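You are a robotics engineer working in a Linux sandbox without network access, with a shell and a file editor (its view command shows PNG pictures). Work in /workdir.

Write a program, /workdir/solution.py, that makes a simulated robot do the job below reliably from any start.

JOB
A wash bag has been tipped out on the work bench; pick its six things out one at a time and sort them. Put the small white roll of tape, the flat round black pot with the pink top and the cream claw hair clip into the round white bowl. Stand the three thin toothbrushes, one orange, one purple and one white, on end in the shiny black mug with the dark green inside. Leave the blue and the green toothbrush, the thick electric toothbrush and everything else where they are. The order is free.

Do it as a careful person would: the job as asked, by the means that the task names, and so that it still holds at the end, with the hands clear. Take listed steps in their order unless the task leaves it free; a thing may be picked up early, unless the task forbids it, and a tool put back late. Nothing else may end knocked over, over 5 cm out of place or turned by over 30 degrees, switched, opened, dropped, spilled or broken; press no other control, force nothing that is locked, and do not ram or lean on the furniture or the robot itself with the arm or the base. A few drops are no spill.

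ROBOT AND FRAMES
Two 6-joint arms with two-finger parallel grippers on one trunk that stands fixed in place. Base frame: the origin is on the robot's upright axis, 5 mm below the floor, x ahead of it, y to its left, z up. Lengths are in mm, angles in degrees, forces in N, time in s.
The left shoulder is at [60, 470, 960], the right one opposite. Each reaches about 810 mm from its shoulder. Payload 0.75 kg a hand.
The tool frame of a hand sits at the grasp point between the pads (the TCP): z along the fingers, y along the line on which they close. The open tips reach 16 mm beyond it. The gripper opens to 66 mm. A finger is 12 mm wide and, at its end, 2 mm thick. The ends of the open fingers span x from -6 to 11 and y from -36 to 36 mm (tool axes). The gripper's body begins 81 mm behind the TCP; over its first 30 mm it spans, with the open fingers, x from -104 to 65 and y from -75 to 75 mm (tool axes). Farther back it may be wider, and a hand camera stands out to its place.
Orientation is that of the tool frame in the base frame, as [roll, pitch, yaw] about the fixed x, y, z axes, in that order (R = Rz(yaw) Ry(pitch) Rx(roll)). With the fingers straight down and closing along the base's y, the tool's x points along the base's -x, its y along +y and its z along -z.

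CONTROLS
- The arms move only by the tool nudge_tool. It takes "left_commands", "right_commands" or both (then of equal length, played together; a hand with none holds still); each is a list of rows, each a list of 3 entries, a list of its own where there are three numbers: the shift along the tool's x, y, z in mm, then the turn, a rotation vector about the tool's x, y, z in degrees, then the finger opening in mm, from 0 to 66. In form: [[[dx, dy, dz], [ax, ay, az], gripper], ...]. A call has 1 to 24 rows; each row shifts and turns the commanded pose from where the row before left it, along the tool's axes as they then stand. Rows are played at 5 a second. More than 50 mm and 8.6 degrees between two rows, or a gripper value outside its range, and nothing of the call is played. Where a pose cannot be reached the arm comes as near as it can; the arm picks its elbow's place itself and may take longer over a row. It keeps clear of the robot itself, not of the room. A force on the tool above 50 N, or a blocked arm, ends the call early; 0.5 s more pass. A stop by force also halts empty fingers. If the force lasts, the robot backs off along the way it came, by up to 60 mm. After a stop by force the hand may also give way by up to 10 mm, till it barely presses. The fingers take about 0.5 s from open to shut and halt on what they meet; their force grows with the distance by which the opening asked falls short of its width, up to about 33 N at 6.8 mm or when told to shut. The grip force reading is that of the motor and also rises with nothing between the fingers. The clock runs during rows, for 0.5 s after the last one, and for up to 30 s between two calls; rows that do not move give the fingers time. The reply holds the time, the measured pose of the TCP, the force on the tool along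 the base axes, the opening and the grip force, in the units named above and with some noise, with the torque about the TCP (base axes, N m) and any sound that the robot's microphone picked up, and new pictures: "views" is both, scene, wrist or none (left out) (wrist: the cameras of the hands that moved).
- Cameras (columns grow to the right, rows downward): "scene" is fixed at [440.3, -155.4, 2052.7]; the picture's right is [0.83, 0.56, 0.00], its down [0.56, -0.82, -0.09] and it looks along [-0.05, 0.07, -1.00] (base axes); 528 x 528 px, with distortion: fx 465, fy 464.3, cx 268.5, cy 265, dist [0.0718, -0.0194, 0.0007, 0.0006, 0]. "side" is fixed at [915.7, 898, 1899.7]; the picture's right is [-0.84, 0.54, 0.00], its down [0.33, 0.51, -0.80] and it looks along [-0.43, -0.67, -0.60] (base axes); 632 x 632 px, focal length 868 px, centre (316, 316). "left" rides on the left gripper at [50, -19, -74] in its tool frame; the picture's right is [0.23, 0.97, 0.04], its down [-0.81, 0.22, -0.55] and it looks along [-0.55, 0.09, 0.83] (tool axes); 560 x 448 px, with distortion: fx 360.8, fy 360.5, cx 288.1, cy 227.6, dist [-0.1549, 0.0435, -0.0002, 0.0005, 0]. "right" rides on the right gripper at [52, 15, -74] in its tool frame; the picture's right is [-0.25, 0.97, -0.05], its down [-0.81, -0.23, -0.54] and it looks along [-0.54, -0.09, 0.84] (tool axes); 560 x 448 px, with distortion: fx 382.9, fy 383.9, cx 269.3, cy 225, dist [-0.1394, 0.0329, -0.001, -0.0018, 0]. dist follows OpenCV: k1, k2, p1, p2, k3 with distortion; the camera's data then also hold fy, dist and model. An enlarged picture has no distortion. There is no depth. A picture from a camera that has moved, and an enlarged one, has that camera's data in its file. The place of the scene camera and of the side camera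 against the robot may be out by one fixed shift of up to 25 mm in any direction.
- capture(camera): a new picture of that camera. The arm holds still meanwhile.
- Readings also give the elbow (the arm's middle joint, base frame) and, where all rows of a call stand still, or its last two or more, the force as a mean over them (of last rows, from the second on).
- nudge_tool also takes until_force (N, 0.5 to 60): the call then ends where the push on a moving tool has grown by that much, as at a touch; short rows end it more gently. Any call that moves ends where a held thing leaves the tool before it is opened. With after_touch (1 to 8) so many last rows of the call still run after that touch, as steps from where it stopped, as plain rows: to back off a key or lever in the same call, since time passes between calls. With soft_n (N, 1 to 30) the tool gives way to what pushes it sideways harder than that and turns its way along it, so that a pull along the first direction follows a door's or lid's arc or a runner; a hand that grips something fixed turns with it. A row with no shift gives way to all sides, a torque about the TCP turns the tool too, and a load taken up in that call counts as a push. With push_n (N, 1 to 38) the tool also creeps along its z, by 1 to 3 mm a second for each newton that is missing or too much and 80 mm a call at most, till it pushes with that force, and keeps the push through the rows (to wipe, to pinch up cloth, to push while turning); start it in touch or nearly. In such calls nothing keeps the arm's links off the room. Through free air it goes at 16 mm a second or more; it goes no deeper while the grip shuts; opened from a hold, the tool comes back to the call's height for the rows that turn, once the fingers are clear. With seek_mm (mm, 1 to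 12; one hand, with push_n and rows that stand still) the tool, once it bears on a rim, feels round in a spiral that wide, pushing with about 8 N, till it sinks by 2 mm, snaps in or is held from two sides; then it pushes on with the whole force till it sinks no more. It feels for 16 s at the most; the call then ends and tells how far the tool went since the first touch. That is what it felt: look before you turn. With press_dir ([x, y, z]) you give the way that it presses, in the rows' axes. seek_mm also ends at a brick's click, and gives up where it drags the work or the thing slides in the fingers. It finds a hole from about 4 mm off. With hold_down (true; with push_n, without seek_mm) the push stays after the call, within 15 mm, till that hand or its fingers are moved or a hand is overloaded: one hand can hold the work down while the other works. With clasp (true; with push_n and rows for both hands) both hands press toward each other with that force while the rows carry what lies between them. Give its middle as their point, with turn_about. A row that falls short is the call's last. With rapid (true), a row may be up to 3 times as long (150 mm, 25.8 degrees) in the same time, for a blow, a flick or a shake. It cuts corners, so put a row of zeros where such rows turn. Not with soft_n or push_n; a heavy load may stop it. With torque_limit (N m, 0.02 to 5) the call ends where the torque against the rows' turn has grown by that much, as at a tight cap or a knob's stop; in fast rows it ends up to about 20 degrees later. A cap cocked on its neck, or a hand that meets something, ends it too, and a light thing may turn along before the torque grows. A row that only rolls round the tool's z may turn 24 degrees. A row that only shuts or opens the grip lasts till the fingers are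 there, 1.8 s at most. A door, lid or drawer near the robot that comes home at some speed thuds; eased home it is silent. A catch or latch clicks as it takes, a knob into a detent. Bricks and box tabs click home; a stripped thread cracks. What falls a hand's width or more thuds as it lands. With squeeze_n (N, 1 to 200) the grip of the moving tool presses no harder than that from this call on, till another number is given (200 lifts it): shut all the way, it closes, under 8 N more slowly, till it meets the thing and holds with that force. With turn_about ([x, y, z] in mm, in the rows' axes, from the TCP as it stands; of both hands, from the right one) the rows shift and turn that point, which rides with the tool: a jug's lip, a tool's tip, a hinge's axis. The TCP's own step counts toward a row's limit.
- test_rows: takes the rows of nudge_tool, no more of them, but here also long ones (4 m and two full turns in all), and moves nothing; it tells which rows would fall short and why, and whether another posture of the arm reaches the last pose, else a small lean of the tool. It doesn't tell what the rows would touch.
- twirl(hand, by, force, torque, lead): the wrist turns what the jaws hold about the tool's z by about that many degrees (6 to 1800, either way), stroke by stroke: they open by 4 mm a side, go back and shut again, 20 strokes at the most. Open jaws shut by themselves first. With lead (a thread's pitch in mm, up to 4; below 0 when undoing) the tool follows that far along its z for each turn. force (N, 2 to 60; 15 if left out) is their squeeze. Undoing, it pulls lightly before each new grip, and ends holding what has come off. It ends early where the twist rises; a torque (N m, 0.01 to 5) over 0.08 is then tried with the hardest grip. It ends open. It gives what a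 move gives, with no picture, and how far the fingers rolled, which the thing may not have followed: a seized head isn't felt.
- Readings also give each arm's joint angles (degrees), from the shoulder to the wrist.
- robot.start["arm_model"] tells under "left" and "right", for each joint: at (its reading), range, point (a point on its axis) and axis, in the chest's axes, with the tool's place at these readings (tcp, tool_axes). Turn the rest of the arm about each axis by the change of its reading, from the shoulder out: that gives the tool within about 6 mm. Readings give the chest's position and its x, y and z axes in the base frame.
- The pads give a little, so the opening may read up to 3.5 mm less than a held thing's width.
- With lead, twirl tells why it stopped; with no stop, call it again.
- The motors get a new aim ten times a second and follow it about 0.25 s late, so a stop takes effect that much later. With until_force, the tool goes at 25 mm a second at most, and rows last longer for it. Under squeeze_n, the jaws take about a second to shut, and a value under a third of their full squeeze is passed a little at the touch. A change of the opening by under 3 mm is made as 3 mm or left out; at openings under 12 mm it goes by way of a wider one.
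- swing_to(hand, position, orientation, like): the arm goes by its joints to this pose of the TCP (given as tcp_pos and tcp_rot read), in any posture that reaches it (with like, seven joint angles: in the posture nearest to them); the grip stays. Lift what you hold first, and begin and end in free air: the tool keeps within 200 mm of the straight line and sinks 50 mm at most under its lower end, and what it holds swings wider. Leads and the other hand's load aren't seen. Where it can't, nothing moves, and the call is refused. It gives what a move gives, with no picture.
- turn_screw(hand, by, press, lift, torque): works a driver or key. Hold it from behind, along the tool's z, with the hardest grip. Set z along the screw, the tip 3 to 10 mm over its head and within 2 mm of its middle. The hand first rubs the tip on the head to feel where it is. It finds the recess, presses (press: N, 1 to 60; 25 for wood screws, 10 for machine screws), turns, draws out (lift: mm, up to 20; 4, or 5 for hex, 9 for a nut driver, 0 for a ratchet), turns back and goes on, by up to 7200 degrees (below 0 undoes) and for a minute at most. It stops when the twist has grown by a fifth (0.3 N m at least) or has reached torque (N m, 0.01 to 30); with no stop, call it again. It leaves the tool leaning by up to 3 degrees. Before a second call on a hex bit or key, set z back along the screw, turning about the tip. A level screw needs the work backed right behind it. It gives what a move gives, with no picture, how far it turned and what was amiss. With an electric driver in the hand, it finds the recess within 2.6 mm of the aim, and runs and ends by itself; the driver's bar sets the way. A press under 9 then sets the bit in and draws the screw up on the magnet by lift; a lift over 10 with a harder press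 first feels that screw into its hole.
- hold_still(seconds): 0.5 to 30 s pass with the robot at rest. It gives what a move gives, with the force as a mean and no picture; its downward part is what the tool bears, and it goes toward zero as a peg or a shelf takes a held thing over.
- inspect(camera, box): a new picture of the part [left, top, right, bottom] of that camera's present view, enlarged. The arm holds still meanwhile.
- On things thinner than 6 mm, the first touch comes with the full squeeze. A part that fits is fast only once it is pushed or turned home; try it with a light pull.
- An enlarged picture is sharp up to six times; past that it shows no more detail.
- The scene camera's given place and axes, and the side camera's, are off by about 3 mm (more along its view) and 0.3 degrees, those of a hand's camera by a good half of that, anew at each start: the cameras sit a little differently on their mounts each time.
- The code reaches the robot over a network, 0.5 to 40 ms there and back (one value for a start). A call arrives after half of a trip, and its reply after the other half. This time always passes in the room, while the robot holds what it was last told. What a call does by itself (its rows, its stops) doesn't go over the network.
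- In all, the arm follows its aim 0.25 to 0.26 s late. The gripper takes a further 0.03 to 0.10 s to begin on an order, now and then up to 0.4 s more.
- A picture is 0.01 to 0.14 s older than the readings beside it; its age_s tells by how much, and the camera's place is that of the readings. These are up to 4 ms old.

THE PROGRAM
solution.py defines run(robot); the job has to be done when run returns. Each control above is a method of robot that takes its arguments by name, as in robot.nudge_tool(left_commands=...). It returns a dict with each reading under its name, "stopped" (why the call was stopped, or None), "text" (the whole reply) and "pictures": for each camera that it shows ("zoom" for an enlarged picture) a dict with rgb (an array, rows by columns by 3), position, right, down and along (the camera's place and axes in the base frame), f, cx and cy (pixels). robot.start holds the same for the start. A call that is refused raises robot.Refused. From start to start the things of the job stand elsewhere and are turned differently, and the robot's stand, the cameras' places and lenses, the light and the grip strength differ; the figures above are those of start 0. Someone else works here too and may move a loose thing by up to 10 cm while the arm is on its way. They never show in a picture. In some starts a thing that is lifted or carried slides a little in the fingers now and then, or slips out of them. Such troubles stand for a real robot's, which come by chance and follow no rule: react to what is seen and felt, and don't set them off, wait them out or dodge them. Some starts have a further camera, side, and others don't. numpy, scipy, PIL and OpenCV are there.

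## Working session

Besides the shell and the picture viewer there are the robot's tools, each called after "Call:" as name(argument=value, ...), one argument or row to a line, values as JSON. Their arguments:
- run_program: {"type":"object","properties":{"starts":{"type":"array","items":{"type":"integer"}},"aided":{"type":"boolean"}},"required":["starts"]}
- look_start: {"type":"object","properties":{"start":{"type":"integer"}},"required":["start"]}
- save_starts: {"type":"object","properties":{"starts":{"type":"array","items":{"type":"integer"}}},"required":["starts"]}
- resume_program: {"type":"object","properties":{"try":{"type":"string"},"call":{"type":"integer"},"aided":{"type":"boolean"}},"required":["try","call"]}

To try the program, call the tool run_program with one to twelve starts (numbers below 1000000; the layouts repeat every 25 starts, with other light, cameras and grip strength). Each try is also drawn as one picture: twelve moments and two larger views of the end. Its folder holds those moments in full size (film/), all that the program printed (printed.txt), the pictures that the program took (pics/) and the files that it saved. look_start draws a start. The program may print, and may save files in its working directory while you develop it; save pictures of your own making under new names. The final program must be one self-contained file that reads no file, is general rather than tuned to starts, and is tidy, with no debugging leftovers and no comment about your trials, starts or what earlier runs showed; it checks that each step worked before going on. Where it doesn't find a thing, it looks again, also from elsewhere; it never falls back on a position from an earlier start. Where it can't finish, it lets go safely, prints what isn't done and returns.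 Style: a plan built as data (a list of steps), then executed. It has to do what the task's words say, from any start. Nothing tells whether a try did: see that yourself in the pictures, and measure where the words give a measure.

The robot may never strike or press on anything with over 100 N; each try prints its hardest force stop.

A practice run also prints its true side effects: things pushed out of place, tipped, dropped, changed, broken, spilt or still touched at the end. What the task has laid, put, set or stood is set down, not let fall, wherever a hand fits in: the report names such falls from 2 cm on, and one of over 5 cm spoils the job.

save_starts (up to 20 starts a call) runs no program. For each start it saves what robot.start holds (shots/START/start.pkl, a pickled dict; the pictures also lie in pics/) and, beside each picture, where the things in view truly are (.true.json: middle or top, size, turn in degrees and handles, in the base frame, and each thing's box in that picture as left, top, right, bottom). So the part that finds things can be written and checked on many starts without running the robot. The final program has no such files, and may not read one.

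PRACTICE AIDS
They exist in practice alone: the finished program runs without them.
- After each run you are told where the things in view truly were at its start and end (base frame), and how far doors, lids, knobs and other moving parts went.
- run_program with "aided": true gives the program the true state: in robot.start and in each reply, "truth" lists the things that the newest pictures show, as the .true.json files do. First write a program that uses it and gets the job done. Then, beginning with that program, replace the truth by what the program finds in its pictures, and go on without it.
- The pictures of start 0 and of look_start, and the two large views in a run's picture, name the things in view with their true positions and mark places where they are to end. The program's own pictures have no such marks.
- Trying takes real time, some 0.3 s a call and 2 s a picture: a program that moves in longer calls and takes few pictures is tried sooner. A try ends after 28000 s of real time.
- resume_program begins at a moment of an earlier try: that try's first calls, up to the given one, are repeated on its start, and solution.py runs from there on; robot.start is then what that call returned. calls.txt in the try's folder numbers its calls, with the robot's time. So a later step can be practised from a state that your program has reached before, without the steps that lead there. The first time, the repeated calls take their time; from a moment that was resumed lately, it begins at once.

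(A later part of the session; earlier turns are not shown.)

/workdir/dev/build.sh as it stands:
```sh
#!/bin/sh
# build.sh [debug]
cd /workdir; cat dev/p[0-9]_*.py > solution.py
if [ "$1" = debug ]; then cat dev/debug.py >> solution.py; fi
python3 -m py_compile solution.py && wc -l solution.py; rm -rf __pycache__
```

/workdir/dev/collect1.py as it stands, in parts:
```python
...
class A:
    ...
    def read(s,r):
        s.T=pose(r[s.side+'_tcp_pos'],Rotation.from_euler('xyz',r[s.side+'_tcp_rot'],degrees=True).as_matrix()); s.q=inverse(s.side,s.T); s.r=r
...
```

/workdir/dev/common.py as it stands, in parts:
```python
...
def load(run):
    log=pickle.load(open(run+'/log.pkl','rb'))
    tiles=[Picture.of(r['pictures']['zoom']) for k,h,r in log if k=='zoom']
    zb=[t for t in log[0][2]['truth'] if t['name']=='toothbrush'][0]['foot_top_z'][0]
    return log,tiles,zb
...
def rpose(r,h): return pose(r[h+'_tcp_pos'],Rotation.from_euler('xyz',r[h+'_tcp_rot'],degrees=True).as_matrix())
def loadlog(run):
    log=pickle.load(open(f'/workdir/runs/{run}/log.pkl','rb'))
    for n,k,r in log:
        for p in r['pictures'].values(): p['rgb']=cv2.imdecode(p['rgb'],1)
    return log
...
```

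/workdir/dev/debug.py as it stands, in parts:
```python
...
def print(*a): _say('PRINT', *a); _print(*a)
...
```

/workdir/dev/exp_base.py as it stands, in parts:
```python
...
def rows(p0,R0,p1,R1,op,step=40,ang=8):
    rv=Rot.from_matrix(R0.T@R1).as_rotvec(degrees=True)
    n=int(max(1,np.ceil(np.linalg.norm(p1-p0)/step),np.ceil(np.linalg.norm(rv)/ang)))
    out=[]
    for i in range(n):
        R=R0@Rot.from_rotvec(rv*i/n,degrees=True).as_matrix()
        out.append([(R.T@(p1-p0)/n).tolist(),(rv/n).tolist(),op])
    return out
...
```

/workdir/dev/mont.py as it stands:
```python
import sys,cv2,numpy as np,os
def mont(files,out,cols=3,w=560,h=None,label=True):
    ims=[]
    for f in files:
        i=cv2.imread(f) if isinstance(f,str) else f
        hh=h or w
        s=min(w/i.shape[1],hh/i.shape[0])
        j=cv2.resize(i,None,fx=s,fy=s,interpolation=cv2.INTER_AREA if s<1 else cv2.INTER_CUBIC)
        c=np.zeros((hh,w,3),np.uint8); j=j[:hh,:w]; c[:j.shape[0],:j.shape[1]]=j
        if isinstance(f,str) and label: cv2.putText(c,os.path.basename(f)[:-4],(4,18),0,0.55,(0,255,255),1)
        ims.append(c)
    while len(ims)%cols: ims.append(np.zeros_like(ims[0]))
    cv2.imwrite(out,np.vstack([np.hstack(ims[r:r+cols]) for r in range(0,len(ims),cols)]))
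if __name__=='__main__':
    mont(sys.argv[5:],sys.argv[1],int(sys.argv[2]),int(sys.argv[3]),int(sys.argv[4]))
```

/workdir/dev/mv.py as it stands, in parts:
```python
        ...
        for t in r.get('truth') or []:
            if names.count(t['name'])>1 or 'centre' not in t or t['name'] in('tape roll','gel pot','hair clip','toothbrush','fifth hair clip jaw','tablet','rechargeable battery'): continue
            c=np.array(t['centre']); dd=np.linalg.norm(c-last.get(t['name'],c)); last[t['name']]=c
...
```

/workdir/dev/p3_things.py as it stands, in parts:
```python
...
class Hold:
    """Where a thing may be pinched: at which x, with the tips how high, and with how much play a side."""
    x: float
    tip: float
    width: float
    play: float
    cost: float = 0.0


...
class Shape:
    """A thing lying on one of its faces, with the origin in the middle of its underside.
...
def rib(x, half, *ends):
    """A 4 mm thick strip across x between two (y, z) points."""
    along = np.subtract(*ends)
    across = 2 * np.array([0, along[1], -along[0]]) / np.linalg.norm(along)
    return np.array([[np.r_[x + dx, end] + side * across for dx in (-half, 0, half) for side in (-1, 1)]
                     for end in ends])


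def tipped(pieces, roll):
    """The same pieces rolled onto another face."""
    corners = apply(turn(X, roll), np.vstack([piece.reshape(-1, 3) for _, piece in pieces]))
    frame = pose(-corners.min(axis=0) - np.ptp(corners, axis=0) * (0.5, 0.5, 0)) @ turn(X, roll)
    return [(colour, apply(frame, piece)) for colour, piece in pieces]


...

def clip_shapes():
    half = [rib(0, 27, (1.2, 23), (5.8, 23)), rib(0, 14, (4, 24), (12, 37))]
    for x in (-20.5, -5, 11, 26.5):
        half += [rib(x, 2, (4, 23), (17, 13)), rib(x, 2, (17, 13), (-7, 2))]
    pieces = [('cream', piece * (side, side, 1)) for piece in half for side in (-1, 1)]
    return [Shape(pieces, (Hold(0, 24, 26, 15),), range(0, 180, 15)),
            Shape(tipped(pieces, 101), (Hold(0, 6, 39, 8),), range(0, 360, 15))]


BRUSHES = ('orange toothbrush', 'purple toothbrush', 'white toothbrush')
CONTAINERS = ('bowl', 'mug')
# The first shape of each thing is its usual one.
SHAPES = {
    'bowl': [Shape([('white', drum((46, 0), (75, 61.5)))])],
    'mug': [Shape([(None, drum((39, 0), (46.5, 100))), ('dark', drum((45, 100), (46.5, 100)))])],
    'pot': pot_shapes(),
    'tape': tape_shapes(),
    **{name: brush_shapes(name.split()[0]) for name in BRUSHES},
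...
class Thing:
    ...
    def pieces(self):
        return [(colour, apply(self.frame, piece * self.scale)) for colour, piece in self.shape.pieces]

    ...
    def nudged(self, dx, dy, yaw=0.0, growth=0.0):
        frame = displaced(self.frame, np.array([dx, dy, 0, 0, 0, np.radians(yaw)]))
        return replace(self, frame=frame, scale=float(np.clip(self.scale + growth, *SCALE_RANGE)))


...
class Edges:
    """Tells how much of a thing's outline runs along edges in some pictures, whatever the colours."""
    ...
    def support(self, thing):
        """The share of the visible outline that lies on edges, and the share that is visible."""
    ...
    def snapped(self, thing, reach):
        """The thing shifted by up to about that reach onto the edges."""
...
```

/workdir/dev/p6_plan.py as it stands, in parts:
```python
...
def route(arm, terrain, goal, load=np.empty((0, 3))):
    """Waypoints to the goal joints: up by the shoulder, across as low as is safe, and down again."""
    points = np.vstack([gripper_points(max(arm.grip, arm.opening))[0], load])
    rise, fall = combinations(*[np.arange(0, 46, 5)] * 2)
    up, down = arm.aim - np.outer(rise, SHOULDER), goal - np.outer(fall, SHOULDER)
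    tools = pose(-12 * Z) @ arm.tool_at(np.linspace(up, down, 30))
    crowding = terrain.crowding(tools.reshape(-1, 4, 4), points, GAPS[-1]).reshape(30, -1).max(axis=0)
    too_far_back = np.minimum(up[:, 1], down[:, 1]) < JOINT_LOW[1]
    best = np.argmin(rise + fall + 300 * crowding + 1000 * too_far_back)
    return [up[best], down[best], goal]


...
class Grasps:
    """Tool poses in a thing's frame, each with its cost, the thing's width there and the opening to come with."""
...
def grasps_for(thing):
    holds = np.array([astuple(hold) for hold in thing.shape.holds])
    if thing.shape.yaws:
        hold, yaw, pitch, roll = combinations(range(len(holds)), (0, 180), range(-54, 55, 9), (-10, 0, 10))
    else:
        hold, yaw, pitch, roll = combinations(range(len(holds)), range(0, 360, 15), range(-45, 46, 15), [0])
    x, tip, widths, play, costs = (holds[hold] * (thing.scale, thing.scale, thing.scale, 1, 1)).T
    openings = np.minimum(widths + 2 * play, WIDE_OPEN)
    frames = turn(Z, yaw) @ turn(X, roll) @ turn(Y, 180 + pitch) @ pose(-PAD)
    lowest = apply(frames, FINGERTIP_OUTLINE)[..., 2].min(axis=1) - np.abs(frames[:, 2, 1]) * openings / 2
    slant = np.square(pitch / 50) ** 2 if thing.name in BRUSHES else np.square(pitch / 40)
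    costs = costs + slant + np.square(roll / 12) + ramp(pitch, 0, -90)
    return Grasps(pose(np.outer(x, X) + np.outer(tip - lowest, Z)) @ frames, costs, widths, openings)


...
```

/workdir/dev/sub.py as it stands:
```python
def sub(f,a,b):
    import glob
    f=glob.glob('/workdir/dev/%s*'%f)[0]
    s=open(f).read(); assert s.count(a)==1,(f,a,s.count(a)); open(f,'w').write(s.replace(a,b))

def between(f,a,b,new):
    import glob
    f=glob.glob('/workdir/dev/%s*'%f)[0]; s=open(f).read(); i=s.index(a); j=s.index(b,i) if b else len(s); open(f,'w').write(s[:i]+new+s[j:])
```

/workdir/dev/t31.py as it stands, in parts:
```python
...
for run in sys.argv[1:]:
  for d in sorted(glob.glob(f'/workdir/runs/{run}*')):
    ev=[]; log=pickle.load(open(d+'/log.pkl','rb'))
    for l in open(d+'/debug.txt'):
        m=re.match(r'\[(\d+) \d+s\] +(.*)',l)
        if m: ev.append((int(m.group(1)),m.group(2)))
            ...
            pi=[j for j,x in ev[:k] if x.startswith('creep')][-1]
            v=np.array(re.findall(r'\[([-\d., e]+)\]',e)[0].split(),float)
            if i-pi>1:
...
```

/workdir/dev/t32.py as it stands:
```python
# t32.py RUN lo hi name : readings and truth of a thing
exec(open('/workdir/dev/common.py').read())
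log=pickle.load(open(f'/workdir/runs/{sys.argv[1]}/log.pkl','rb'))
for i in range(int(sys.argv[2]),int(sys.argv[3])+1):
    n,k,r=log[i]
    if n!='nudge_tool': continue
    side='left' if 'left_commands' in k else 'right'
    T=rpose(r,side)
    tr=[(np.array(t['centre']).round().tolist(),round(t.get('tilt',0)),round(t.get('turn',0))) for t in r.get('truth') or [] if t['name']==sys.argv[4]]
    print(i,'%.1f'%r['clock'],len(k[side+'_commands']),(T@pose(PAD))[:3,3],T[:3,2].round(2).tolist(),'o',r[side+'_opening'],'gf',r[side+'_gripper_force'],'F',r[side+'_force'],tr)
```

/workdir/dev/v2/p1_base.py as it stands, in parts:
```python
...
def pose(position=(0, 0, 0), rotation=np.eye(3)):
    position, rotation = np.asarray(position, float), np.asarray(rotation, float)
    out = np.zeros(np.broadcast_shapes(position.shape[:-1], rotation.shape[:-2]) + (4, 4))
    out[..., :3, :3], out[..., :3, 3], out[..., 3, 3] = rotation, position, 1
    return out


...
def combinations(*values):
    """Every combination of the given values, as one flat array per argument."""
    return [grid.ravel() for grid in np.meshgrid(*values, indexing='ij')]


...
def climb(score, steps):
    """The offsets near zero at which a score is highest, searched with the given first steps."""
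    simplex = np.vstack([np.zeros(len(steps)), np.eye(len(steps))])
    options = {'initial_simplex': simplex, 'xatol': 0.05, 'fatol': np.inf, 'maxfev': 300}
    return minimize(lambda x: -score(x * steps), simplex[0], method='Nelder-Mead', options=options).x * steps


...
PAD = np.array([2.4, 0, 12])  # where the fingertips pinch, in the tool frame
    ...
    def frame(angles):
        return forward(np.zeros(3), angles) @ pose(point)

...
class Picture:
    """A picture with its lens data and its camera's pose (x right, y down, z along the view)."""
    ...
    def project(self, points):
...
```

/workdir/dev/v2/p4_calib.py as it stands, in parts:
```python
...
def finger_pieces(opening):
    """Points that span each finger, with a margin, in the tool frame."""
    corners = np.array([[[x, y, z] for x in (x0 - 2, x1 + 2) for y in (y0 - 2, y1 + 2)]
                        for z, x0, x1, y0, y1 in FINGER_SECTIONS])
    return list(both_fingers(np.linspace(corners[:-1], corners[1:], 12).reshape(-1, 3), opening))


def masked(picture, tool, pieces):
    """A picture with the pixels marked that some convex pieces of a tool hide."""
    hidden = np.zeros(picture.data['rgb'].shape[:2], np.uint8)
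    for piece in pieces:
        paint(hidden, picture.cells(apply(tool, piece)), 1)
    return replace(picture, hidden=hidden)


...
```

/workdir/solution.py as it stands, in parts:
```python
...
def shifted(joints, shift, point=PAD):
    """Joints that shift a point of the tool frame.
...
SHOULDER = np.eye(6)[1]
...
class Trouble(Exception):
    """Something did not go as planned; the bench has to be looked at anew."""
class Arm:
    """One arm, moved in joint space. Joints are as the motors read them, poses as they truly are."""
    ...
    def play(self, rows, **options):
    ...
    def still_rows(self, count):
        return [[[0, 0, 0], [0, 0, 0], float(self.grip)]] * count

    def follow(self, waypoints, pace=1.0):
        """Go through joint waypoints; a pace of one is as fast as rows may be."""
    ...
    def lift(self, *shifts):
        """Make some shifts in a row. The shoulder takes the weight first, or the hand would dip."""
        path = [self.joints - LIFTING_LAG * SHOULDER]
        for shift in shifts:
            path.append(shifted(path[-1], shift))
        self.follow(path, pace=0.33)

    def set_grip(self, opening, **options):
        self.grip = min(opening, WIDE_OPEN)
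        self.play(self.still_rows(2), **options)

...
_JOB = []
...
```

```bash
cd /workdir && cat dev/pics.py; python3 - <<'E'
import pickle
log=pickle.load(open('/workdir/runs/014_start215/log.pkl','rb'))
print(log[58][2]['text']); print(log[59][2]['text'][:200]); print([k for k in log[58][2]])
E
```

```text
# pics.py out RUN first last [RUN first last ..]: hand pictures of the calls in range
exec(open('/workdir/dev/common.py').read())
ims=[]; a=sys.argv[2:]
for run,lo,hi in zip(a[::3],a[1::3],a[2::3]):
    log=pickle.load(open(f'/workdir/runs/{run}/log.pkl','rb'))
    for i in range(int(lo),min(int(hi)+1,len(log))):
        for k,p in log[i][2]['pictures'].items():
            if k in('left','right'):
                im=cv2.imdecode(p['rgb'],1)[...,::-1].copy(); im=cv2.resize(im,(400,320))
                cv2.putText(im,'%s %d o%.0f'%(run[-7:],i,log[i][2][k+'_opening']),(4,16),0,.55,(0,255,255),2); ims.append(im)
c=min(4,len(ims)); ims+= [np.zeros_like(ims[0])]*(-len(ims)%c)
cv2.imwrite(sys.argv[1],np.vstack([np.hstack(ims[i:i+c]) for i in range(0,len(ims),c)]))
clock: 98.6
left_tcp_pos: [447.6, 182.8, 1100.1]
left_tcp_rot: [-179.0, 30.0, 140.5]
left_force: [-7.6, 4.7, -6.3]
left_wrist_torque: [-0.15, -0.35, 0.0]
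left_opening: 0.0
left_gripper_force: 21.3
left_joint angles: [35.2, 4.7, 0.0, 81.7, 3.5, 63.9, -5.3]
left_elbow: [127.9, 422.0, 1254.2]
right_tcp_pos: [248.5, -557.2, 1157.6]
right_tcp_rot: [179.5, 1.7, 154.9]
right_force: [1.0, 2.0, 0.7]
right_wrist_torque: [-0.07, 0.06, -0.05]
right_opening: 65.9
right_gripper_force: 0.1
right_joint angles: [-25.3, -26.4, 0.0, 96.5, 0.5, 108.3, 0.0]
right_elbow: [-12.1, -436.0, 1255.0]
left joints allow a turn about the tool's z of: [170.0, -180.0]
chest position: [-0.2, 0.1, 960.0]
chest axes: [[1.0, 0.0, 0.0], [0.0, 1.0, 0.0], [0.0, 0.0, 1.0]]
stopped in row 9 (left hand): the held thing left the tool; the commanded pose is now the measured one
clock: 99.5
left_tcp_pos: [447.6, 182.8, 1100.0]
left_tcp_rot: [-179.0, 30.0, 140.5]
left_force: [-7.0, 4.1, -6.8]
left_mean force: [-7.51, 4.85, -6.92]
left_wrist_torque: [-0.13, -0.36, 0.0]
left_ope
['stopped', 'text', 'clock', 'left_tcp_pos', 'left_tcp_rot', 'left_force', 'left_wrist_torque', 'left_opening', 'left_gripper_force', 'left_joint angles', 'left_elbow', 'right_tcp_pos', 'right_tcp_rot', 'right_force', 'right_wrist_torque', 'right_opening', 'right_gripper_force', 'right_joint angles', 'right_elbow', "left joints allow a turn about the tool's z of", 'chest position', 'chest axes', 'stopped in row 9 (left hand)', 'truth', 'pictures']
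```

```bash
cd /workdir && OMP_NUM_THREADS=1 python3 dev/pics.py /tmp/a.png 014_start218 118 156 014_start215 49 49 014_start218 92 92
```

```text
(no output)
```

View /tmp/a.png

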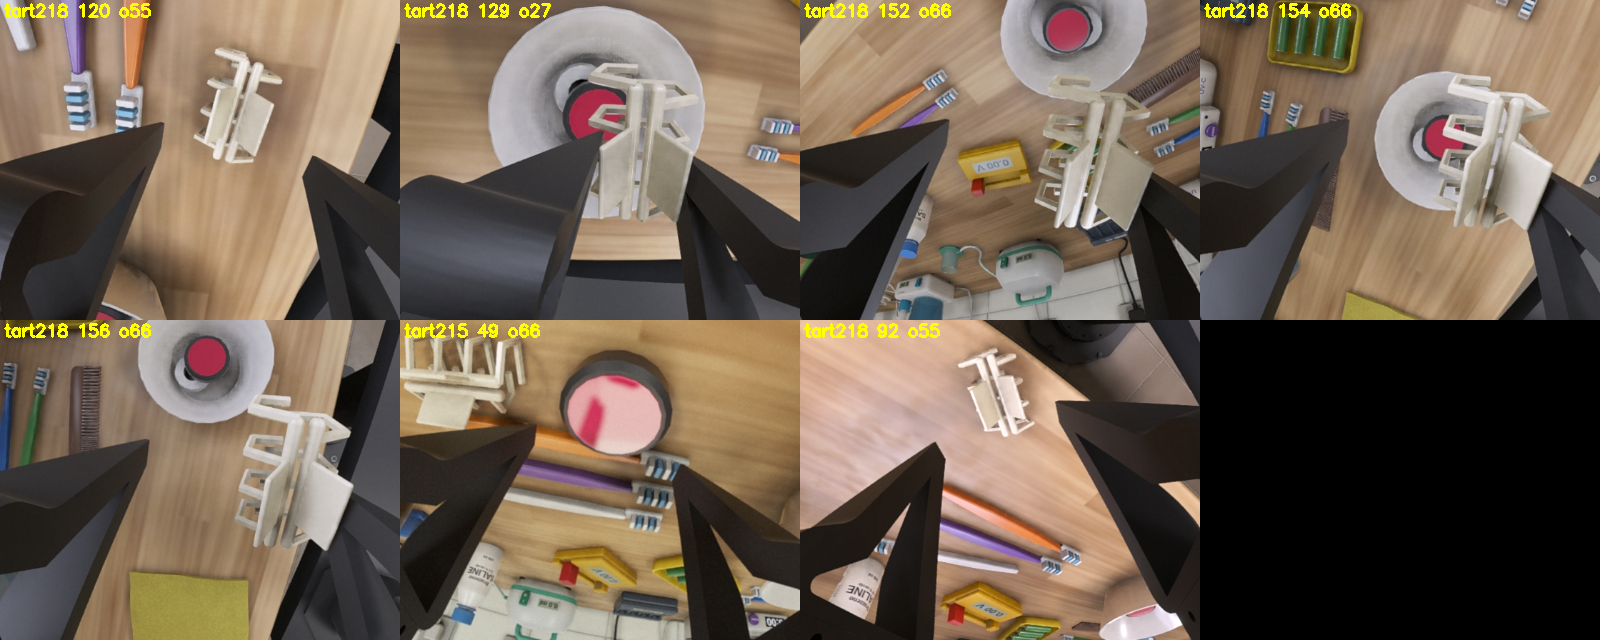

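```bash
cd /workdir && cat > dev/t33.py <<'E'
# clip grasps: sink during grip, opening, clip drop relative to hand
exec(open('/workdir/dev/common.py').read())
for run in sys.argv[1:]:
  for d in sorted(glob.glob(f'/workdir/runs/{run}*')):
    ev=[]; log=pickle.load(open(d+'/log.pkl','rb'))
    for l in open(d+'/debug.txt'):
        m=re.match(r'\[(\d+) \d+s\] +(.*)',l)
        if m: ev.append((int(m.group(1)),m.group(2)))
    nm=''
    def tr(i,n='hair clip'):
        t=[t for t in log[i][2].get('truth') or [] if t['name']==n]; return t[0] if t else None
    t0=tr(0)
    for k,(i,e) in enumerate(ev):
        if e.startswith('MOVE'):
            nm=e.split()[1][:4]; side='left' if ' left ' in e else 'right'; mv=e
            g=[np.array(x.replace(',',' ').split(),float) for x in re.findall(r'\[([-\d., e]+)\]',e)]
        if nm=='clip' and e.startswith('grip 0') and ev[k-1][1].startswith('creep 0'):
            v=np.array(re.findall(r'\[([-\d., e]+)\]',ev[k-1][1])[0].split(),float)
            P=lambda j:(rpose(log[j][2],side)@pose(PAD))[:3,3]
            j=next(j for j,x in ev[k+1:] if x.startswith('grip'))
            ops=[log[a][2][side+'_opening'] for a in range(i,j) if log[a][0]=='nudge_tool']
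            H=t0['foot_top_z'][1]-t0['foot_top_z'][0]
            print(d[-8:],side[0],'H %.0f'%H,'size',t0.get('size'),'pad',g[0][2],'dir',g[1],'miss',v,'sink',P(i)-P(i-1),'dt %.1f'%(log[i][2]['clock']-log[i-1][2]['clock']),'open',ops[0],min(ops),'gf',log[i][2][side+'_gripper_force'],log[j-1][2][side+'_gripper_force'], 'dz %.1f'%((tr(j-1)['centre'][2]-P(j-1)[2])-(tr(i)['centre'][2]-P(i)[2])) if tr(j-1) and tr(i) else '')
E
OMP_NUM_THREADS=1 python3 dev/t33.py 012 013 014 | sed 's/  */ /g'
```

```text
2_start0 r H 39 size [56.0, 27.0, 39.0] pad 27.5 dir [ 0. 0. -1.] miss [ 0.1 -1. 0.7] sink [ 0. 0. -0.2] dt 3.1 open 23.1 22.4 gf 8.3 6.3 dz 0.2
2_start0 l H 39 size [56.0, 27.0, 39.0] pad 29.0 dir [-0.5 0. -0.9] miss [-1.3 -0.3 0.8] sink [-0.5 1.1 -3.2] dt 2.9 open 23.4 23.4 gf 4.3 4.0 dz -2.2
_start10 l H 41 size [59.0, 29.0, 41.0] pad 31.0 dir [-0.5 0. -0.9] miss [ 0.3 0.5 -1.8] sink [ 0. -0.8 -1.6] dt 3.2 open 25.8 25.8 gf 8.5 4.8 dz -7.7
_start12 l H 45 size [65.0, 32.0, 46.0] pad 38.1 dir [-0.5 -0.1 -0.9] miss [ 0.5 0.7 -2.2] sink [ 0.7 1.2 -3.4] dt 3.0 open 29.0 29.0 gf 6.3 6.4 dz 3.0
_start16 r H 42 size [60.0, 29.0, 42.0] pad 29.1 dir [-0. 0. -1.] miss [-0.9 0. 0. ] sink [-0.7 -0.6 -1.5] dt 5.7 open 28.0 14.4 gf 5.4 5.1 dz -4.4
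_start16 l H 42 size [60.0, 29.0, 42.0] pad 31.0 dir [-0.5 0. -0.9] miss [0.6 0.1 0.6] sink [ 0.3 -0.6 -1.1] dt 3.3 open 21.6 16.0 gf 5.1 7.1 dz 1.4
_start20 r H 38 size [54.0, 26.0, 38.0] pad 28.8 dir [-0.5 0. -0.9] miss [0.8 0.3 1.1] sink [ 0.4 0.8 -0.9] dt 3.1 open 23.0 16.4 gf 4.7 6.6 dz -5.6
_start21 r H 43 size [62.0, 30.0, 43.0] pad 32.4 dir [ 0.5 0. -0.9] miss [-0. -0.8 -0.6] sink [-0.5 0.2 -2.1] dt 3.2 open 26.1 26.1 gf 3.5 3.4 dz 3.9
2_start3 r H 43 size [62.0, 30.0, 43.0] pad 30.5 dir [ 0. 0. -1.] miss [ 0.8 -0.7 -1. ] sink [ 0.3 0.7 -0.9] dt 3.1 open 25.7 25.7 gf 8.2 8.1 dz 0.3
2_start3 l H 43 size [62.0, 30.0, 43.0] pad 31.9 dir [-0.5 0. -0.9] miss [0.3 0.8 1.4] sink [-1.2 -0.3 -3.8] dt 3.4 open 26.2 25.9 gf 4.3 3.5 dz -0.7
2_start9 r H 45 size [64.0, 31.0, 45.0] pad 31.7 dir [ 0.3 0. -0.9] miss [-0.4 0.2 0. ] sink [ 0.4 0.9 -0.5] dt 3.1 open 27.2 26.4 gf 6.6 4.4 dz -6.5
start101 l H 36 size [52.0, 25.0, 37.0] pad 32.9 dir [ 0.5 -0.1 -0.9] miss [0.9 0.2 1. ] sink [-0. 0.5 -1.7] dt 3.1 open 23.7 23.2 gf 7.1 6.7 dz -4.3
start102 r H 39 size [56.0, 27.0, 39.0] pad 30.1 dir [ 0.6 0. -0.8] miss [-0. 0. 1.1] sink [-0. 0. -0.5] dt 3.1 open 24.8 24.8 gf 6.6 7.1 dz -3.1
start104 r H 41 size [58.0, 28.0, 41.0] pad 30.6 dir [ 0.5 0. -0.9] miss [-0.9 -0.1 -0.3] sink [ 1.3 -0.7 -0.6] dt 2.8 open 29.7 26.1 gf 9.4 6.8 dz -8.8
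start104 r H 41 size [58.0, 28.0, 41.0] pad 30.5 dir [ 0.5 0. -0.9] miss [-0. -0.4 0.7] sink [ 0.8 0.9 -0.5] dt 3.1 open 24.3 24.0 gf 4.3 5.9 dz -15.2
start105 l H 44 size [62.0, 30.0, 43.0] pad 30.1 dir [ 0. 0. -1.] miss [-0.8 -0.2 0.4] sink [ 0.8 0.8 -1. ] dt 3.2 open 25.9 15.5 gf 6.1 6.8 dz -1.1
start106 r H 42 size [59.0, 29.0, 42.0] pad 29.6 dir [ 0. 0. -1.] miss [-0.4 0.2 0.4] sink [ 0.5 0. -1.9] dt 3.4 open 24.3 24.0 gf 7.3 6.1 dz -0.2
start106 l H 42 size [59.0, 29.0, 42.0] pad 29.3 dir [-0. 0. -1.] miss [ 0.6 -0.5 -0.2] sink [ 0.5 -0.6 -0.6] dt 3.1 open 24.9 24.3 gf 6.7 6.0 dz 1.0
start108 r H 39 size [56.0, 27.0, 39.0] pad 28.7 dir [ 0.3 0. -0.9] miss [0.1 0.8 0.7] sink [1.7 1.4 0. ] dt 3.0 open 24.5 23.8 gf 7.3 5.2 dz -1.4
start108 l H 39 size [56.0, 27.0, 39.0] pad 27.6 dir [-0.3 0. -0.9] miss [0.8 0.2 0.5] sink [ 1.8 0.4 -0.9] dt 3.0 open 24.2 24.2 gf 4.1 4.1 dz -9.2
start113 r H 36 size [51.0, 25.0, 36.0] pad 26.7 dir [-0.3 0. -0.9] miss [ 0.2 -0.2 0.1] sink [ 0.9 -0.8 -1.5] dt 3.1 open 21.8 21.4 gf 7.7 7.1 dz -9.3
start124 r H 38 size [54.0, 26.0, 38.0] pad 29.5 dir [-0.6 0. -0.8] miss [ 0.3 -0.9 0.8] sink [ 0.2 0.9 -1. ] dt 3.1 open 22.8 22.8 gf 5.6 5.4 dz 1.7
start207 r H 41 size [59.0, 29.0, 42.0] pad 29.5 dir [ 0. 0. -1.] miss [-0.4 -1.1 -0.8] sink [-0.7 1.1 -2.4] dt 3.1 open 24.6 14.7 gf 6.4 4.8 dz -1.1
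start207 l H 41 size [59.0, 29.0, 42.0] pad 31.0 dir [-0.5 0. -0.9] miss [ 0.3 -0.7 0.9] sink [ 0.8 -0.4 -1.1] dt 3.0 open 25.5 12.8 gf 3.7 4.9 dz -5.6
start211 l H 39 size [55.0, 27.0, 39.0] pad 34.5 dir [-0.6 0.1 -0.8] miss [ 0.5 0.6 -1.1] sink [ 0.1 0.9 -1.8] dt 3.4 open 25.5 25.1 gf 6.9 6.1 dz 15.9
start214 l H 46 size [65.0, 32.0, 46.0] pad 31.6 dir [ 0. 0. -1.] miss [ 0.9 -0. 2.9] sink [ 0.2 -0.4 0.4] dt 5.7 open 34.6 30.0 gf 3.5 5.2 dz -11.7
start215 l H 46 size [65.0, 31.0, 45.0] pad 33.7 dir [-0.6 0. -0.8] miss [0.1 1. 3.1] sink [-0.4 -0.5 -0.2] dt 3.1 open 27.2 26.9 gf 7.3 5.7 dz 4.6
start217 l H 36 size [51.0, 25.0, 36.0] pad 27.1 dir [-0.3 0. -0.9] miss [ 0.3 -0. 3.3] sink [ 0.5 -0.1 -0.4] dt 3.1 open 21.7 21.7 gf 5.4 4.8 dz 6.3
start218 r H 39 size [56.0, 27.0, 39.0] pad 28.0 dir [-0.2 0. -1. ] miss [ 0.5 -0.4 0. ] sink [ 0.1 0.8 -1.9] dt 3.1 open 23.8 23.4 gf 4.2 4.6 dz 1.5
start218 l H 39 size [56.0, 27.0, 39.0] pad 27.2 dir [-0. 0. -1.] miss [-0.1 -1.3 0.7] sink [-2.2 -0.7 -3.6] dt 5.7 open 27.7 27.0 gf 3.5 5.4 dz 1.1
start219 r H 36 size [52.0, 25.0, 37.0] pad 27.6 dir [-0.5 0. -0.9] miss [ 0.5 -1.6 1.4] sink [ 1. 0.4 -1.1] dt 3.1 open 22.4 20.2 gf 6.0 3.3 dz -9.4
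start222 r H 41 size [59.0, 29.0, 41.0] pad 31.2 dir [-0.5 0. -0.9] miss [-0.8 -0.1 1. ] sink [-0.1 -0.1 -0.6] dt 3.2 open 24.6 24.5 gf 5.4 4.9 dz 1.9
```

```bash
cd /workdir; cat > dev/t34.py <<'E'
# overlay clip model on hand pictures taken while hovering
exec(open('/workdir/dev/common.py').read())
def mk(d): return Thing(d[0],SHAPES[d[0]][d[1]],d[2],d[3])
ims=[]
for run in sys.argv[1:]:
    log=loadlog(run); th=None; nm=''
    mv={int(m.group(1)):m.group(2) for l in open(f'/workdir/runs/{run}/debug.txt') for m in [re.match(r'\[(\d+) \d+s\] +MOVE (\w+)',l)] if m}
    for i,(n,k,r) in enumerate(log):
        if 'things' in r: th=[mk(x) for x in r['things'] if x[0]=='clip']
        if i in mv: nm=mv[i]; continue
        st=r.get('state')
        if st and nm=='clip' and not st['load']:
            nm=''
            pic=masked(Picture(r['pictures'][st['side']],st['tool']@st['mount']),st['tool'],finger_pieces(r[st['side']+'_opening']))
            t=Edges(pic).snapped(th[0],4.5)
            c=pic.project(t.place+20*Z); S=2.5; W=400
            M=np.array([[S,0,W/2-S*c[0]],[0,S,W/2-S*c[1]]]); im=cv2.warpAffine(pic.data['rgb'][...,::-1].copy(),M,(W,W),flags=cv2.INTER_CUBIC)
            for _,p in t.pieces():
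                q=pic.project(p.reshape(-1,3))*S+M[:,2]; cv2.polylines(im,[cv2.convexHull(q.astype(np.int32))],True,(0,0,255),1)
            cv2.putText(im,run[-7:],(4,16),0,.55,(0,255,255),2); ims.append(im)
c=min(4,len(ims)); ims+= [np.zeros_like(ims[0])]*(-len(ims)%c)
cv2.imwrite('/tmp/a.png',np.vstack([np.hstack(ims[i:i+c]) for i in range(0,len(ims),c)]))
E
OMP_NUM_THREADS=1 python3 dev/t34.py 014_start218 014_start214 014_start215 013_start102 013_start101 012_start21 014_start211
```

```text
(no output)
```

View /tmp/a.png

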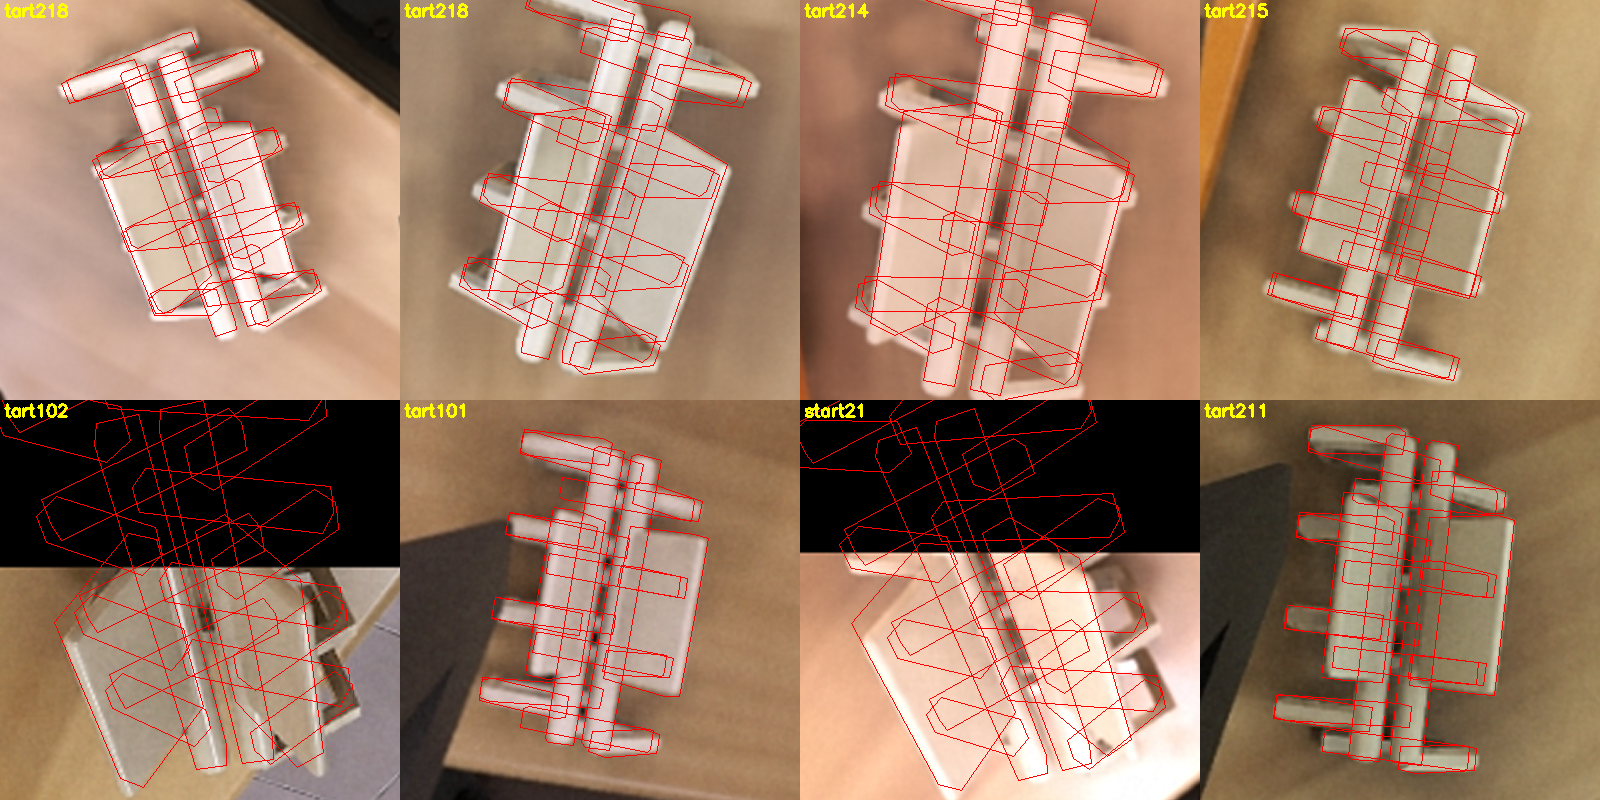

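```bash
cd /workdir; cat dev/p[1-5]_*.py > solution.py; cat >> solution.py <<'E'

def run(robot):
    np.set_printoptions(suppress=True, precision=1)
    arm = Arm(robot, 'left'); arm.grip = 55
    arm.aim = arm.joints - 1.8 * SHOULDER
    def show(tag):
        r = arm.play(arm.still_rows(1), views='wrist')
        t = [t for t in r['truth'] if t['name'] == 'hair clip']
        print(tag, (arm.reading @ pose(PAD))[:3, 3], arm.opening, arm.grip_force, t and (t[0]['centre'], t[0]['tilt']))
    show('start')
    arm.set_grip(0); show('soft shut')
    z = (arm.reading @ pose(PAD))[2, 3]
    arm.follow([shifted(arm.aim, (945 - z) * Z)], 0.35); show('down')
    arm.set_grip(0, squeeze_n=200); show('hard shut')
    arm.set_grip(55); show('open')
    arm.lift(60 * Z); show('up')
E
```

```text
(no output)
```

Call:
resume_program(
  try="014_start218",
  call=136,
  aided=true,
)

```text
start 218: the program ran to its end; ended at 202 s after 11 calls; force stops 0; side effects: hair clip is still touched; picture: runs/015_start218/film.png
truly, at the start (base frame, mm): tape roll middle [454.0, -17.0, 911.0], turned 96.0 degrees; washing bowl middle [434.0, 210.0, 923.0], turned -53.0 degrees; gel pot middle [342.0, -6.0, 902.0], turned -141.0 degrees; hair clip middle [338.0, -159.0, 913.0], turned -122.0 degrees; toothbrush middle [528.0, -86.0, 901.0], turned -69.0 degrees; tooth mug middle [542.0, -391.0, 946.0], turned 110.0 degrees; toothbrush middle [468.0, -49.0, 901.0], turned 98.0 degrees; toothbrush middle [431.0, -47.0, 901.0], turned 93.0 degrees; fifth hair clip jaw middle [327.0, -150.0, 912.0], turned to -0.0 degrees (shut 0.0, open 45.0); cleaning cloth middle [346.0, 557.0, 897.0], its own corners [[450.0, 500.0, 897.0], [404.0, 657.0, 897.0],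 [245.0, 613.0, 896.0], [292.0, 456.0, 897.0]], 100% lying open; water jug middle [577.0, 528.0, 956.0], turned 102.0 degrees; saline bottle cap middle [624.0, -156.0, 1005.0], turned -118.0 degrees; folded glasses middle [371.0, 747.0, 915.0], turned -94.0 degrees; saline bottle middle [624.0, -156.0, 952.0], turned -118.0 degrees; comb middle [564.0, 340.0, 896.0], turned -75.0 degrees; scarf ring middle [529.0, 714.0, 902.0], turned 96.0 degrees
truly, at the end (base frame, mm): tape roll middle [447.0, 224.0, 906.0], turned -142.0 degrees; washing bowl middle [434.0, 210.0, 923.0], turned -53.0 degrees; gel pot middle [435.0, 207.0, 923.0], turned -145.0 degrees; hair clip middle [453.0, 186.0, 1026.0], turned -168.0 degrees; toothbrush middle [528.0, -86.0, 901.0], turned -69.0 degrees; tooth mug middle [542.0, -391.0, 946.0], turned 110.0 degrees; toothbrush middle [468.0, -49.0, 901.0], turned 98.0 degrees; toothbrush middle [431.0, -47.0, 901.0], turned 93.0 degrees; fifth hair clip jaw middle [453.0, 200.0, 1024.0], turned to -0.0 degrees (shut 0.0, open 45.0); rechargeable battery middle [615.0, 163.0, 905.0], turned -73.0 degrees; comb middle [564.0, 340.0, 896.0], turned -75.0 degrees; rechargeable battery middle [644.0, 172.0, 905.0], turned -73.0 degrees; battery tray middle [658.0, 177.0, 902.0], turned -73.0 degrees; rechargeable battery middle [674.0, 181.0, 905.0], turned -73.0 degrees; battery tester middle [602.0, 26.0, 909.0], turned -101.0 degrees; toothbrush middle [638.0, 366.0, 901.0], turned -88.0 degrees
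truly, parts that move: fifth hair clip jaw turns from 0 (shut) to 45 (open) degrees: -0 at the start, -0 to -0 on the way, -0 at the end; battery drawer slides from 0 (shut) to 345 (open) mm: 0 at the start, 0 to 0 on the way, 0 at the end; second monday morning lid turns from 0 (shut) to 115 (open) degrees: -0 at the start, -0 to -0 on the way, -0 at the end; second tuesday morning lid turns from 0 (shut) to 115 (open) degrees: -0 at the start, -0 to -0 on the way, -0 at the end; second wednesday morning lid turns from 0 (shut) to 115 (open) degrees: -0 at the start, -0 to -0 on the way, -0 at the end; battery tester slider slides from 0 (shut) to 15 (open) mm: -0 at the start, -0 to -0 on the way, -0 at the end; pill crusher lever turns from -75 (shut) to 0 (open) degrees: -75 at the start, -75 to -75 on the way, -75 at the end; second thursday morning lid turns from 0 (shut) to 115 (open) degrees: -0 at the start, -0 to -0 on the way, -0 at the end
start [ 448.5  212.6 1040.1] 55.1 0.1 ([452.0, 191.0, 1040.0], 13)
soft shut [ 449.4  211.4 1042.9] 27.4 7.1 ([453.0, 203.0, 1041.0], 15)
down [449.2 211.  961.3] 27.4 6.0 ([453.0, 203.0, 958.0], 3)
hard shut [448.4 211.6 960. ] 26.3 27.5 ([452.0, 204.0, 957.0], 3)
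open [448.4 211.6 960. ] 55.1 0.0 ([452.0, 190.0, 956.0], 4)
up [ 450.   208.6 1027. ] 55.1 0.1 ([453.0, 186.0, 1026.0], 14)
```

```bash
cd /workdir && sh dev/build.sh debug; cat > dev/t35.py <<'E'
# refit clip model on hover pictures
exec(open('/workdir/dev/common.py').read())
import os
def mk(d): return Thing(d[0],SHAPES[d[0]][d[1]],d[2],d[3])
data=[]
for d in sorted(glob.glob('/workdir/runs/01[234]_*')):
    log=pickle.load(open(d+'/log.pkl','rb')); th=None; nm=''
    size=[t for t in log[0][2]['truth'] if t['name']=='hair clip'][0]['size']
    mv={int(m.group(1)):m.group(2) for l in open(d+'/debug.txt') for m in [re.match(r'\[(\d+) \d+s\] +MOVE (\w+)',l)] if m}
    for i,(n,k,r) in enumerate(log):
        if 'things' in r: th=[mk(x) for x in r['things'] if x[0]=='clip']
        if i in mv: nm=mv[i]; continue
        st=r.get('state')
        if st and nm=='clip' and not st['load']:
            nm=''; p=r['pictures'][st['side']]; p['rgb']=cv2.imdecode(p['rgb'],1)
            pic=masked(Picture(p,st['tool']@st['mount']),st['tool'],finger_pieces(r[st['side']+'_opening']))
            e=Edges(pic); t=e.snapped(th[0],4.5); s=e.support(t)
            if s[0]>.6 and s[1]>.6: data.append([e,replace(t,scale=sum(size)/124.5),t.scale,d[-8:]])
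print(len(data),np.array([d[2]/d[1].scale for d in data]).round(2).tolist())
def shape(p):
    bz,wy,wz,ky,kz,ey,wl,bl,x0,x1,rz=p
    half=[rib(0,bl,(1.2,bz),(5.8,bz)),rib(0,wl,(4,bz+1),(wy,wz))]
    for x in np.linspace(x0,x1,4): half+=[rib(x,2,(4,rz),(ky,kz)),rib(x,2,(ky,kz),(ey,2))]
    return Shape([('cream',q*(s,s,1)) for q in half for s in(-1,1)])
p=np.array([23,12,37,17,13,-7,14,27,-20.5,26.5,23.])
for it in range(4):
    sh=shape(p)
    for d in data:
        t=replace(d[1],shape=sh); d[1]=t.nudged(*climb(lambda c:d[0].support(t.nudged(*c))[0],np.array([1,1,2.])))
    f=lambda p:np.mean([d[0].support(replace(d[1],shape=s))[0] for s in [shape(p)] for d in data])
    best=f(p)
    for rep in range(2):
      for k in range(len(p)):
        for st in (1,-1,.4,-.4):
            q=p.copy(); q[k]+=st; v=f(q)
            if v>best: best,p=v,q
    print('%.3f'%best,p,flush=True)
E
OMP_NUM_THREADS=1 timeout 560 python3 dev/t35.py
```

```text
1518 solution.py
26 [1.0, 0.99, 1.01, 0.99, 0.99, 1.01, 1.02, 1.0, 0.98, 1.02, 1.0, 1.02, 1.01, 0.99, 0.95, 0.99, 1.02, 1.02, 1.0, 1.01, 1.0, 1.01, 1.01, 0.99, 0.99, 1.02]
0.867 [ 23.   12.   37.6  17.   14.4  -6.6  13.6  27.4 -21.1  26.9  22.4]
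0.880 [ 23.   12.   38.2  17.   14.4  -6.6  13.6  27.4 -21.1  26.9  22.4]
0.882 [ 23.4  12.   38.6  17.   14.4  -6.6  13.6  27.4 -21.1  26.9  22.4]
0.883 [ 23.4  12.   38.6  17.   14.4  -6.6  13.6  27.4 -21.1  26.9  22.4]
```

```bash
cd /workdir && mkdir -p dev/v3 && cp dev/p[0-9]_*.py dev/v3/ && python3 - <<'E'
exec(open('dev/sub.py').read())
sub('p3','''    """Where a thing may be pinched: at which x, with the tips how high, and with how much play a side."""
    x: float
    tip: float
    width: float
    play: float
    cost: float = 0.0
''','''    """Where a thing may be pinched, in its own frame."""
    x: float
    tip: float  # least height of any part of the fingers
    width: float
    play: float  # on each side, as the fingers come down
    cost: float = 0.0
    pad: float = 0.0  # least height of the point that pinches
''')
between('p3','def clip_shapes():','BRUSHES = ','''def clip_shapes():
    """Held high on its wings, and over a tooth of each jaw: a fingertip between two teeth would jam."""
    half = [rib(0, 27.5, (1.2, 23.5), (5.8, 23.5)), rib(0, 13.5, (4, 24.5), (12, 38.5))]
    for x in (-21, -5, 11, 27):
        half += [rib(x, 2, (4, 22.5), (17, 14.5)), rib(x, 2, (17, 14.5), (-6.5, 2))]
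    pieces = [('cream', piece * (side, side, 1)) for piece in half for side in (-1, 1)]
    return [Shape(pieces, tuple(Hold(x, 20, 26, 15, pad=33) for x in (-7, 7)), range(0, 180, 15)),
            Shape(tipped(pieces, 101), (Hold(0, 6, 40, 8),), range(0, 360, 15))]


''')
sub('p6','''    x, tip, widths, play, costs = (holds[hold] * (thing.scale, thing.scale, thing.scale, 1, 1)).T
''','''    x, tip, widths, play, costs, pad = (holds[hold] * thing.scale ** np.array([1, 1, 1, 0, 0, 1])).T
''')
sub('p6','''    return Grasps(pose(np.outer(x, X) + np.outer(tip - lowest, Z)) @ frames, costs, widths, openings)''',
'''    return Grasps(pose(np.outer(x, X) + np.outer(np.maximum(tip - lowest, pad), Z)) @ frames, costs, widths, openings)''')
sub('p6','''    rise, fall = combinations(*[np.arange(0, 46, 5)] * 2)
''','''    rise, fall = combinations(*[(0, 2, 4, 6, 9, 12, 16, 20, 25, 30, 37, 45)] * 2)
''')
sub('p6','''    best = np.argmin(rise + fall + 300 * crowding + 1000 * too_far_back)
''','''    best = np.argmin((rise + fall) / 2 + tools[..., 2, 3].max(axis=0) / 8 + 300 * crowding + 1000 * too_far_back)
''')
E
cat dev/t13.py | head -40
```

```text
exec(open('/workdir/dev/common.py').read())
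class R: pass
print([forward(SHOULDERS['right'],q)[:3,2:].T for q in LOOKOUTS], len(gripper_points(30)[0]))
ims=[]
for run in RUNS[int(sys.argv[1])::2]:
    log,tiles,zb=load(run); r=R(); r.start=log[0][2]
    job=Job(r); job.view=BenchView(tiles,zb+12,WORK_AREA); job.read_view()
    h=job.terrain().heights; ims.append(cv2.addWeighted(bgr(job.view)[::2,::2],0.5,cv2.applyColorMap(np.clip(h*1.4,0,255).astype(np.uint8),cv2.COLORMAP_JET)*(h>0)[...,None].astype(np.uint8),0.6,0))
    o=''
    for st in PLAN:
        t=time.time(); th=job.things[st.thing]
        try:
            m=choose_move(th,job.things[st.container],job.arms,job.view,job.terrain(st.thing)); o+=' | %s %s %.1f'%(st.thing[:4],m.arm.side[0],m.cost)
            if not m.final:
                th=replace(th,frame=m.goal); m=choose_move(th,job.things[st.container],job.arms,job.view,job.terrain(st.thing)); o+=' > %s %.1f%s'%(m.arm.side[0],m.cost,'' if m.final else '!')
            job.things[st.thing]=replace(th,frame=m.goal)
        except Trouble as e: o+=' | '+str(e)
        o+=' (%.0fs)'%(time.time()-t)
    print(run[-7:],o)
mont(ims,f'pics/{"ab"[int(sys.argv[1])]}.png',2,900,450)
```

```bash
cd /workdir && cat > dev/inject.py <<'E'

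# ---- practice only: drop things on purpose to exercise the recovery
_play = Arm.play; _DROPPED = {}
def _inj(s, rows, **k):
    c = _JOB[0].carrying
    if c and len(rows) > 9 and s.grip == 0 and c.thing.name not in _DROPPED:
        rng = np.random.default_rng(int(abs(c.thing.place).sum() * 1000))
        _DROPPED[c.thing.name] = 1
        if rng.random() < 0.6:
            _play(s, rows[:rng.integers(1, max(2, len(rows) // 3))])
            _play(s, [[[0, 0, 0], [0, 0, 0], min(66, s.opening + 20)]] * 2); _play(s, s.still_rows(2))
            s.follow([s.joints]); raise Trouble('INJECTED drop ' + c.thing.name[:4])
    return _play(s, rows, **k)
Arm.play = _inj
E
sh dev/build.sh debug; cat dev/inject.py >> solution.py
```

```text
1520 solution.py
```

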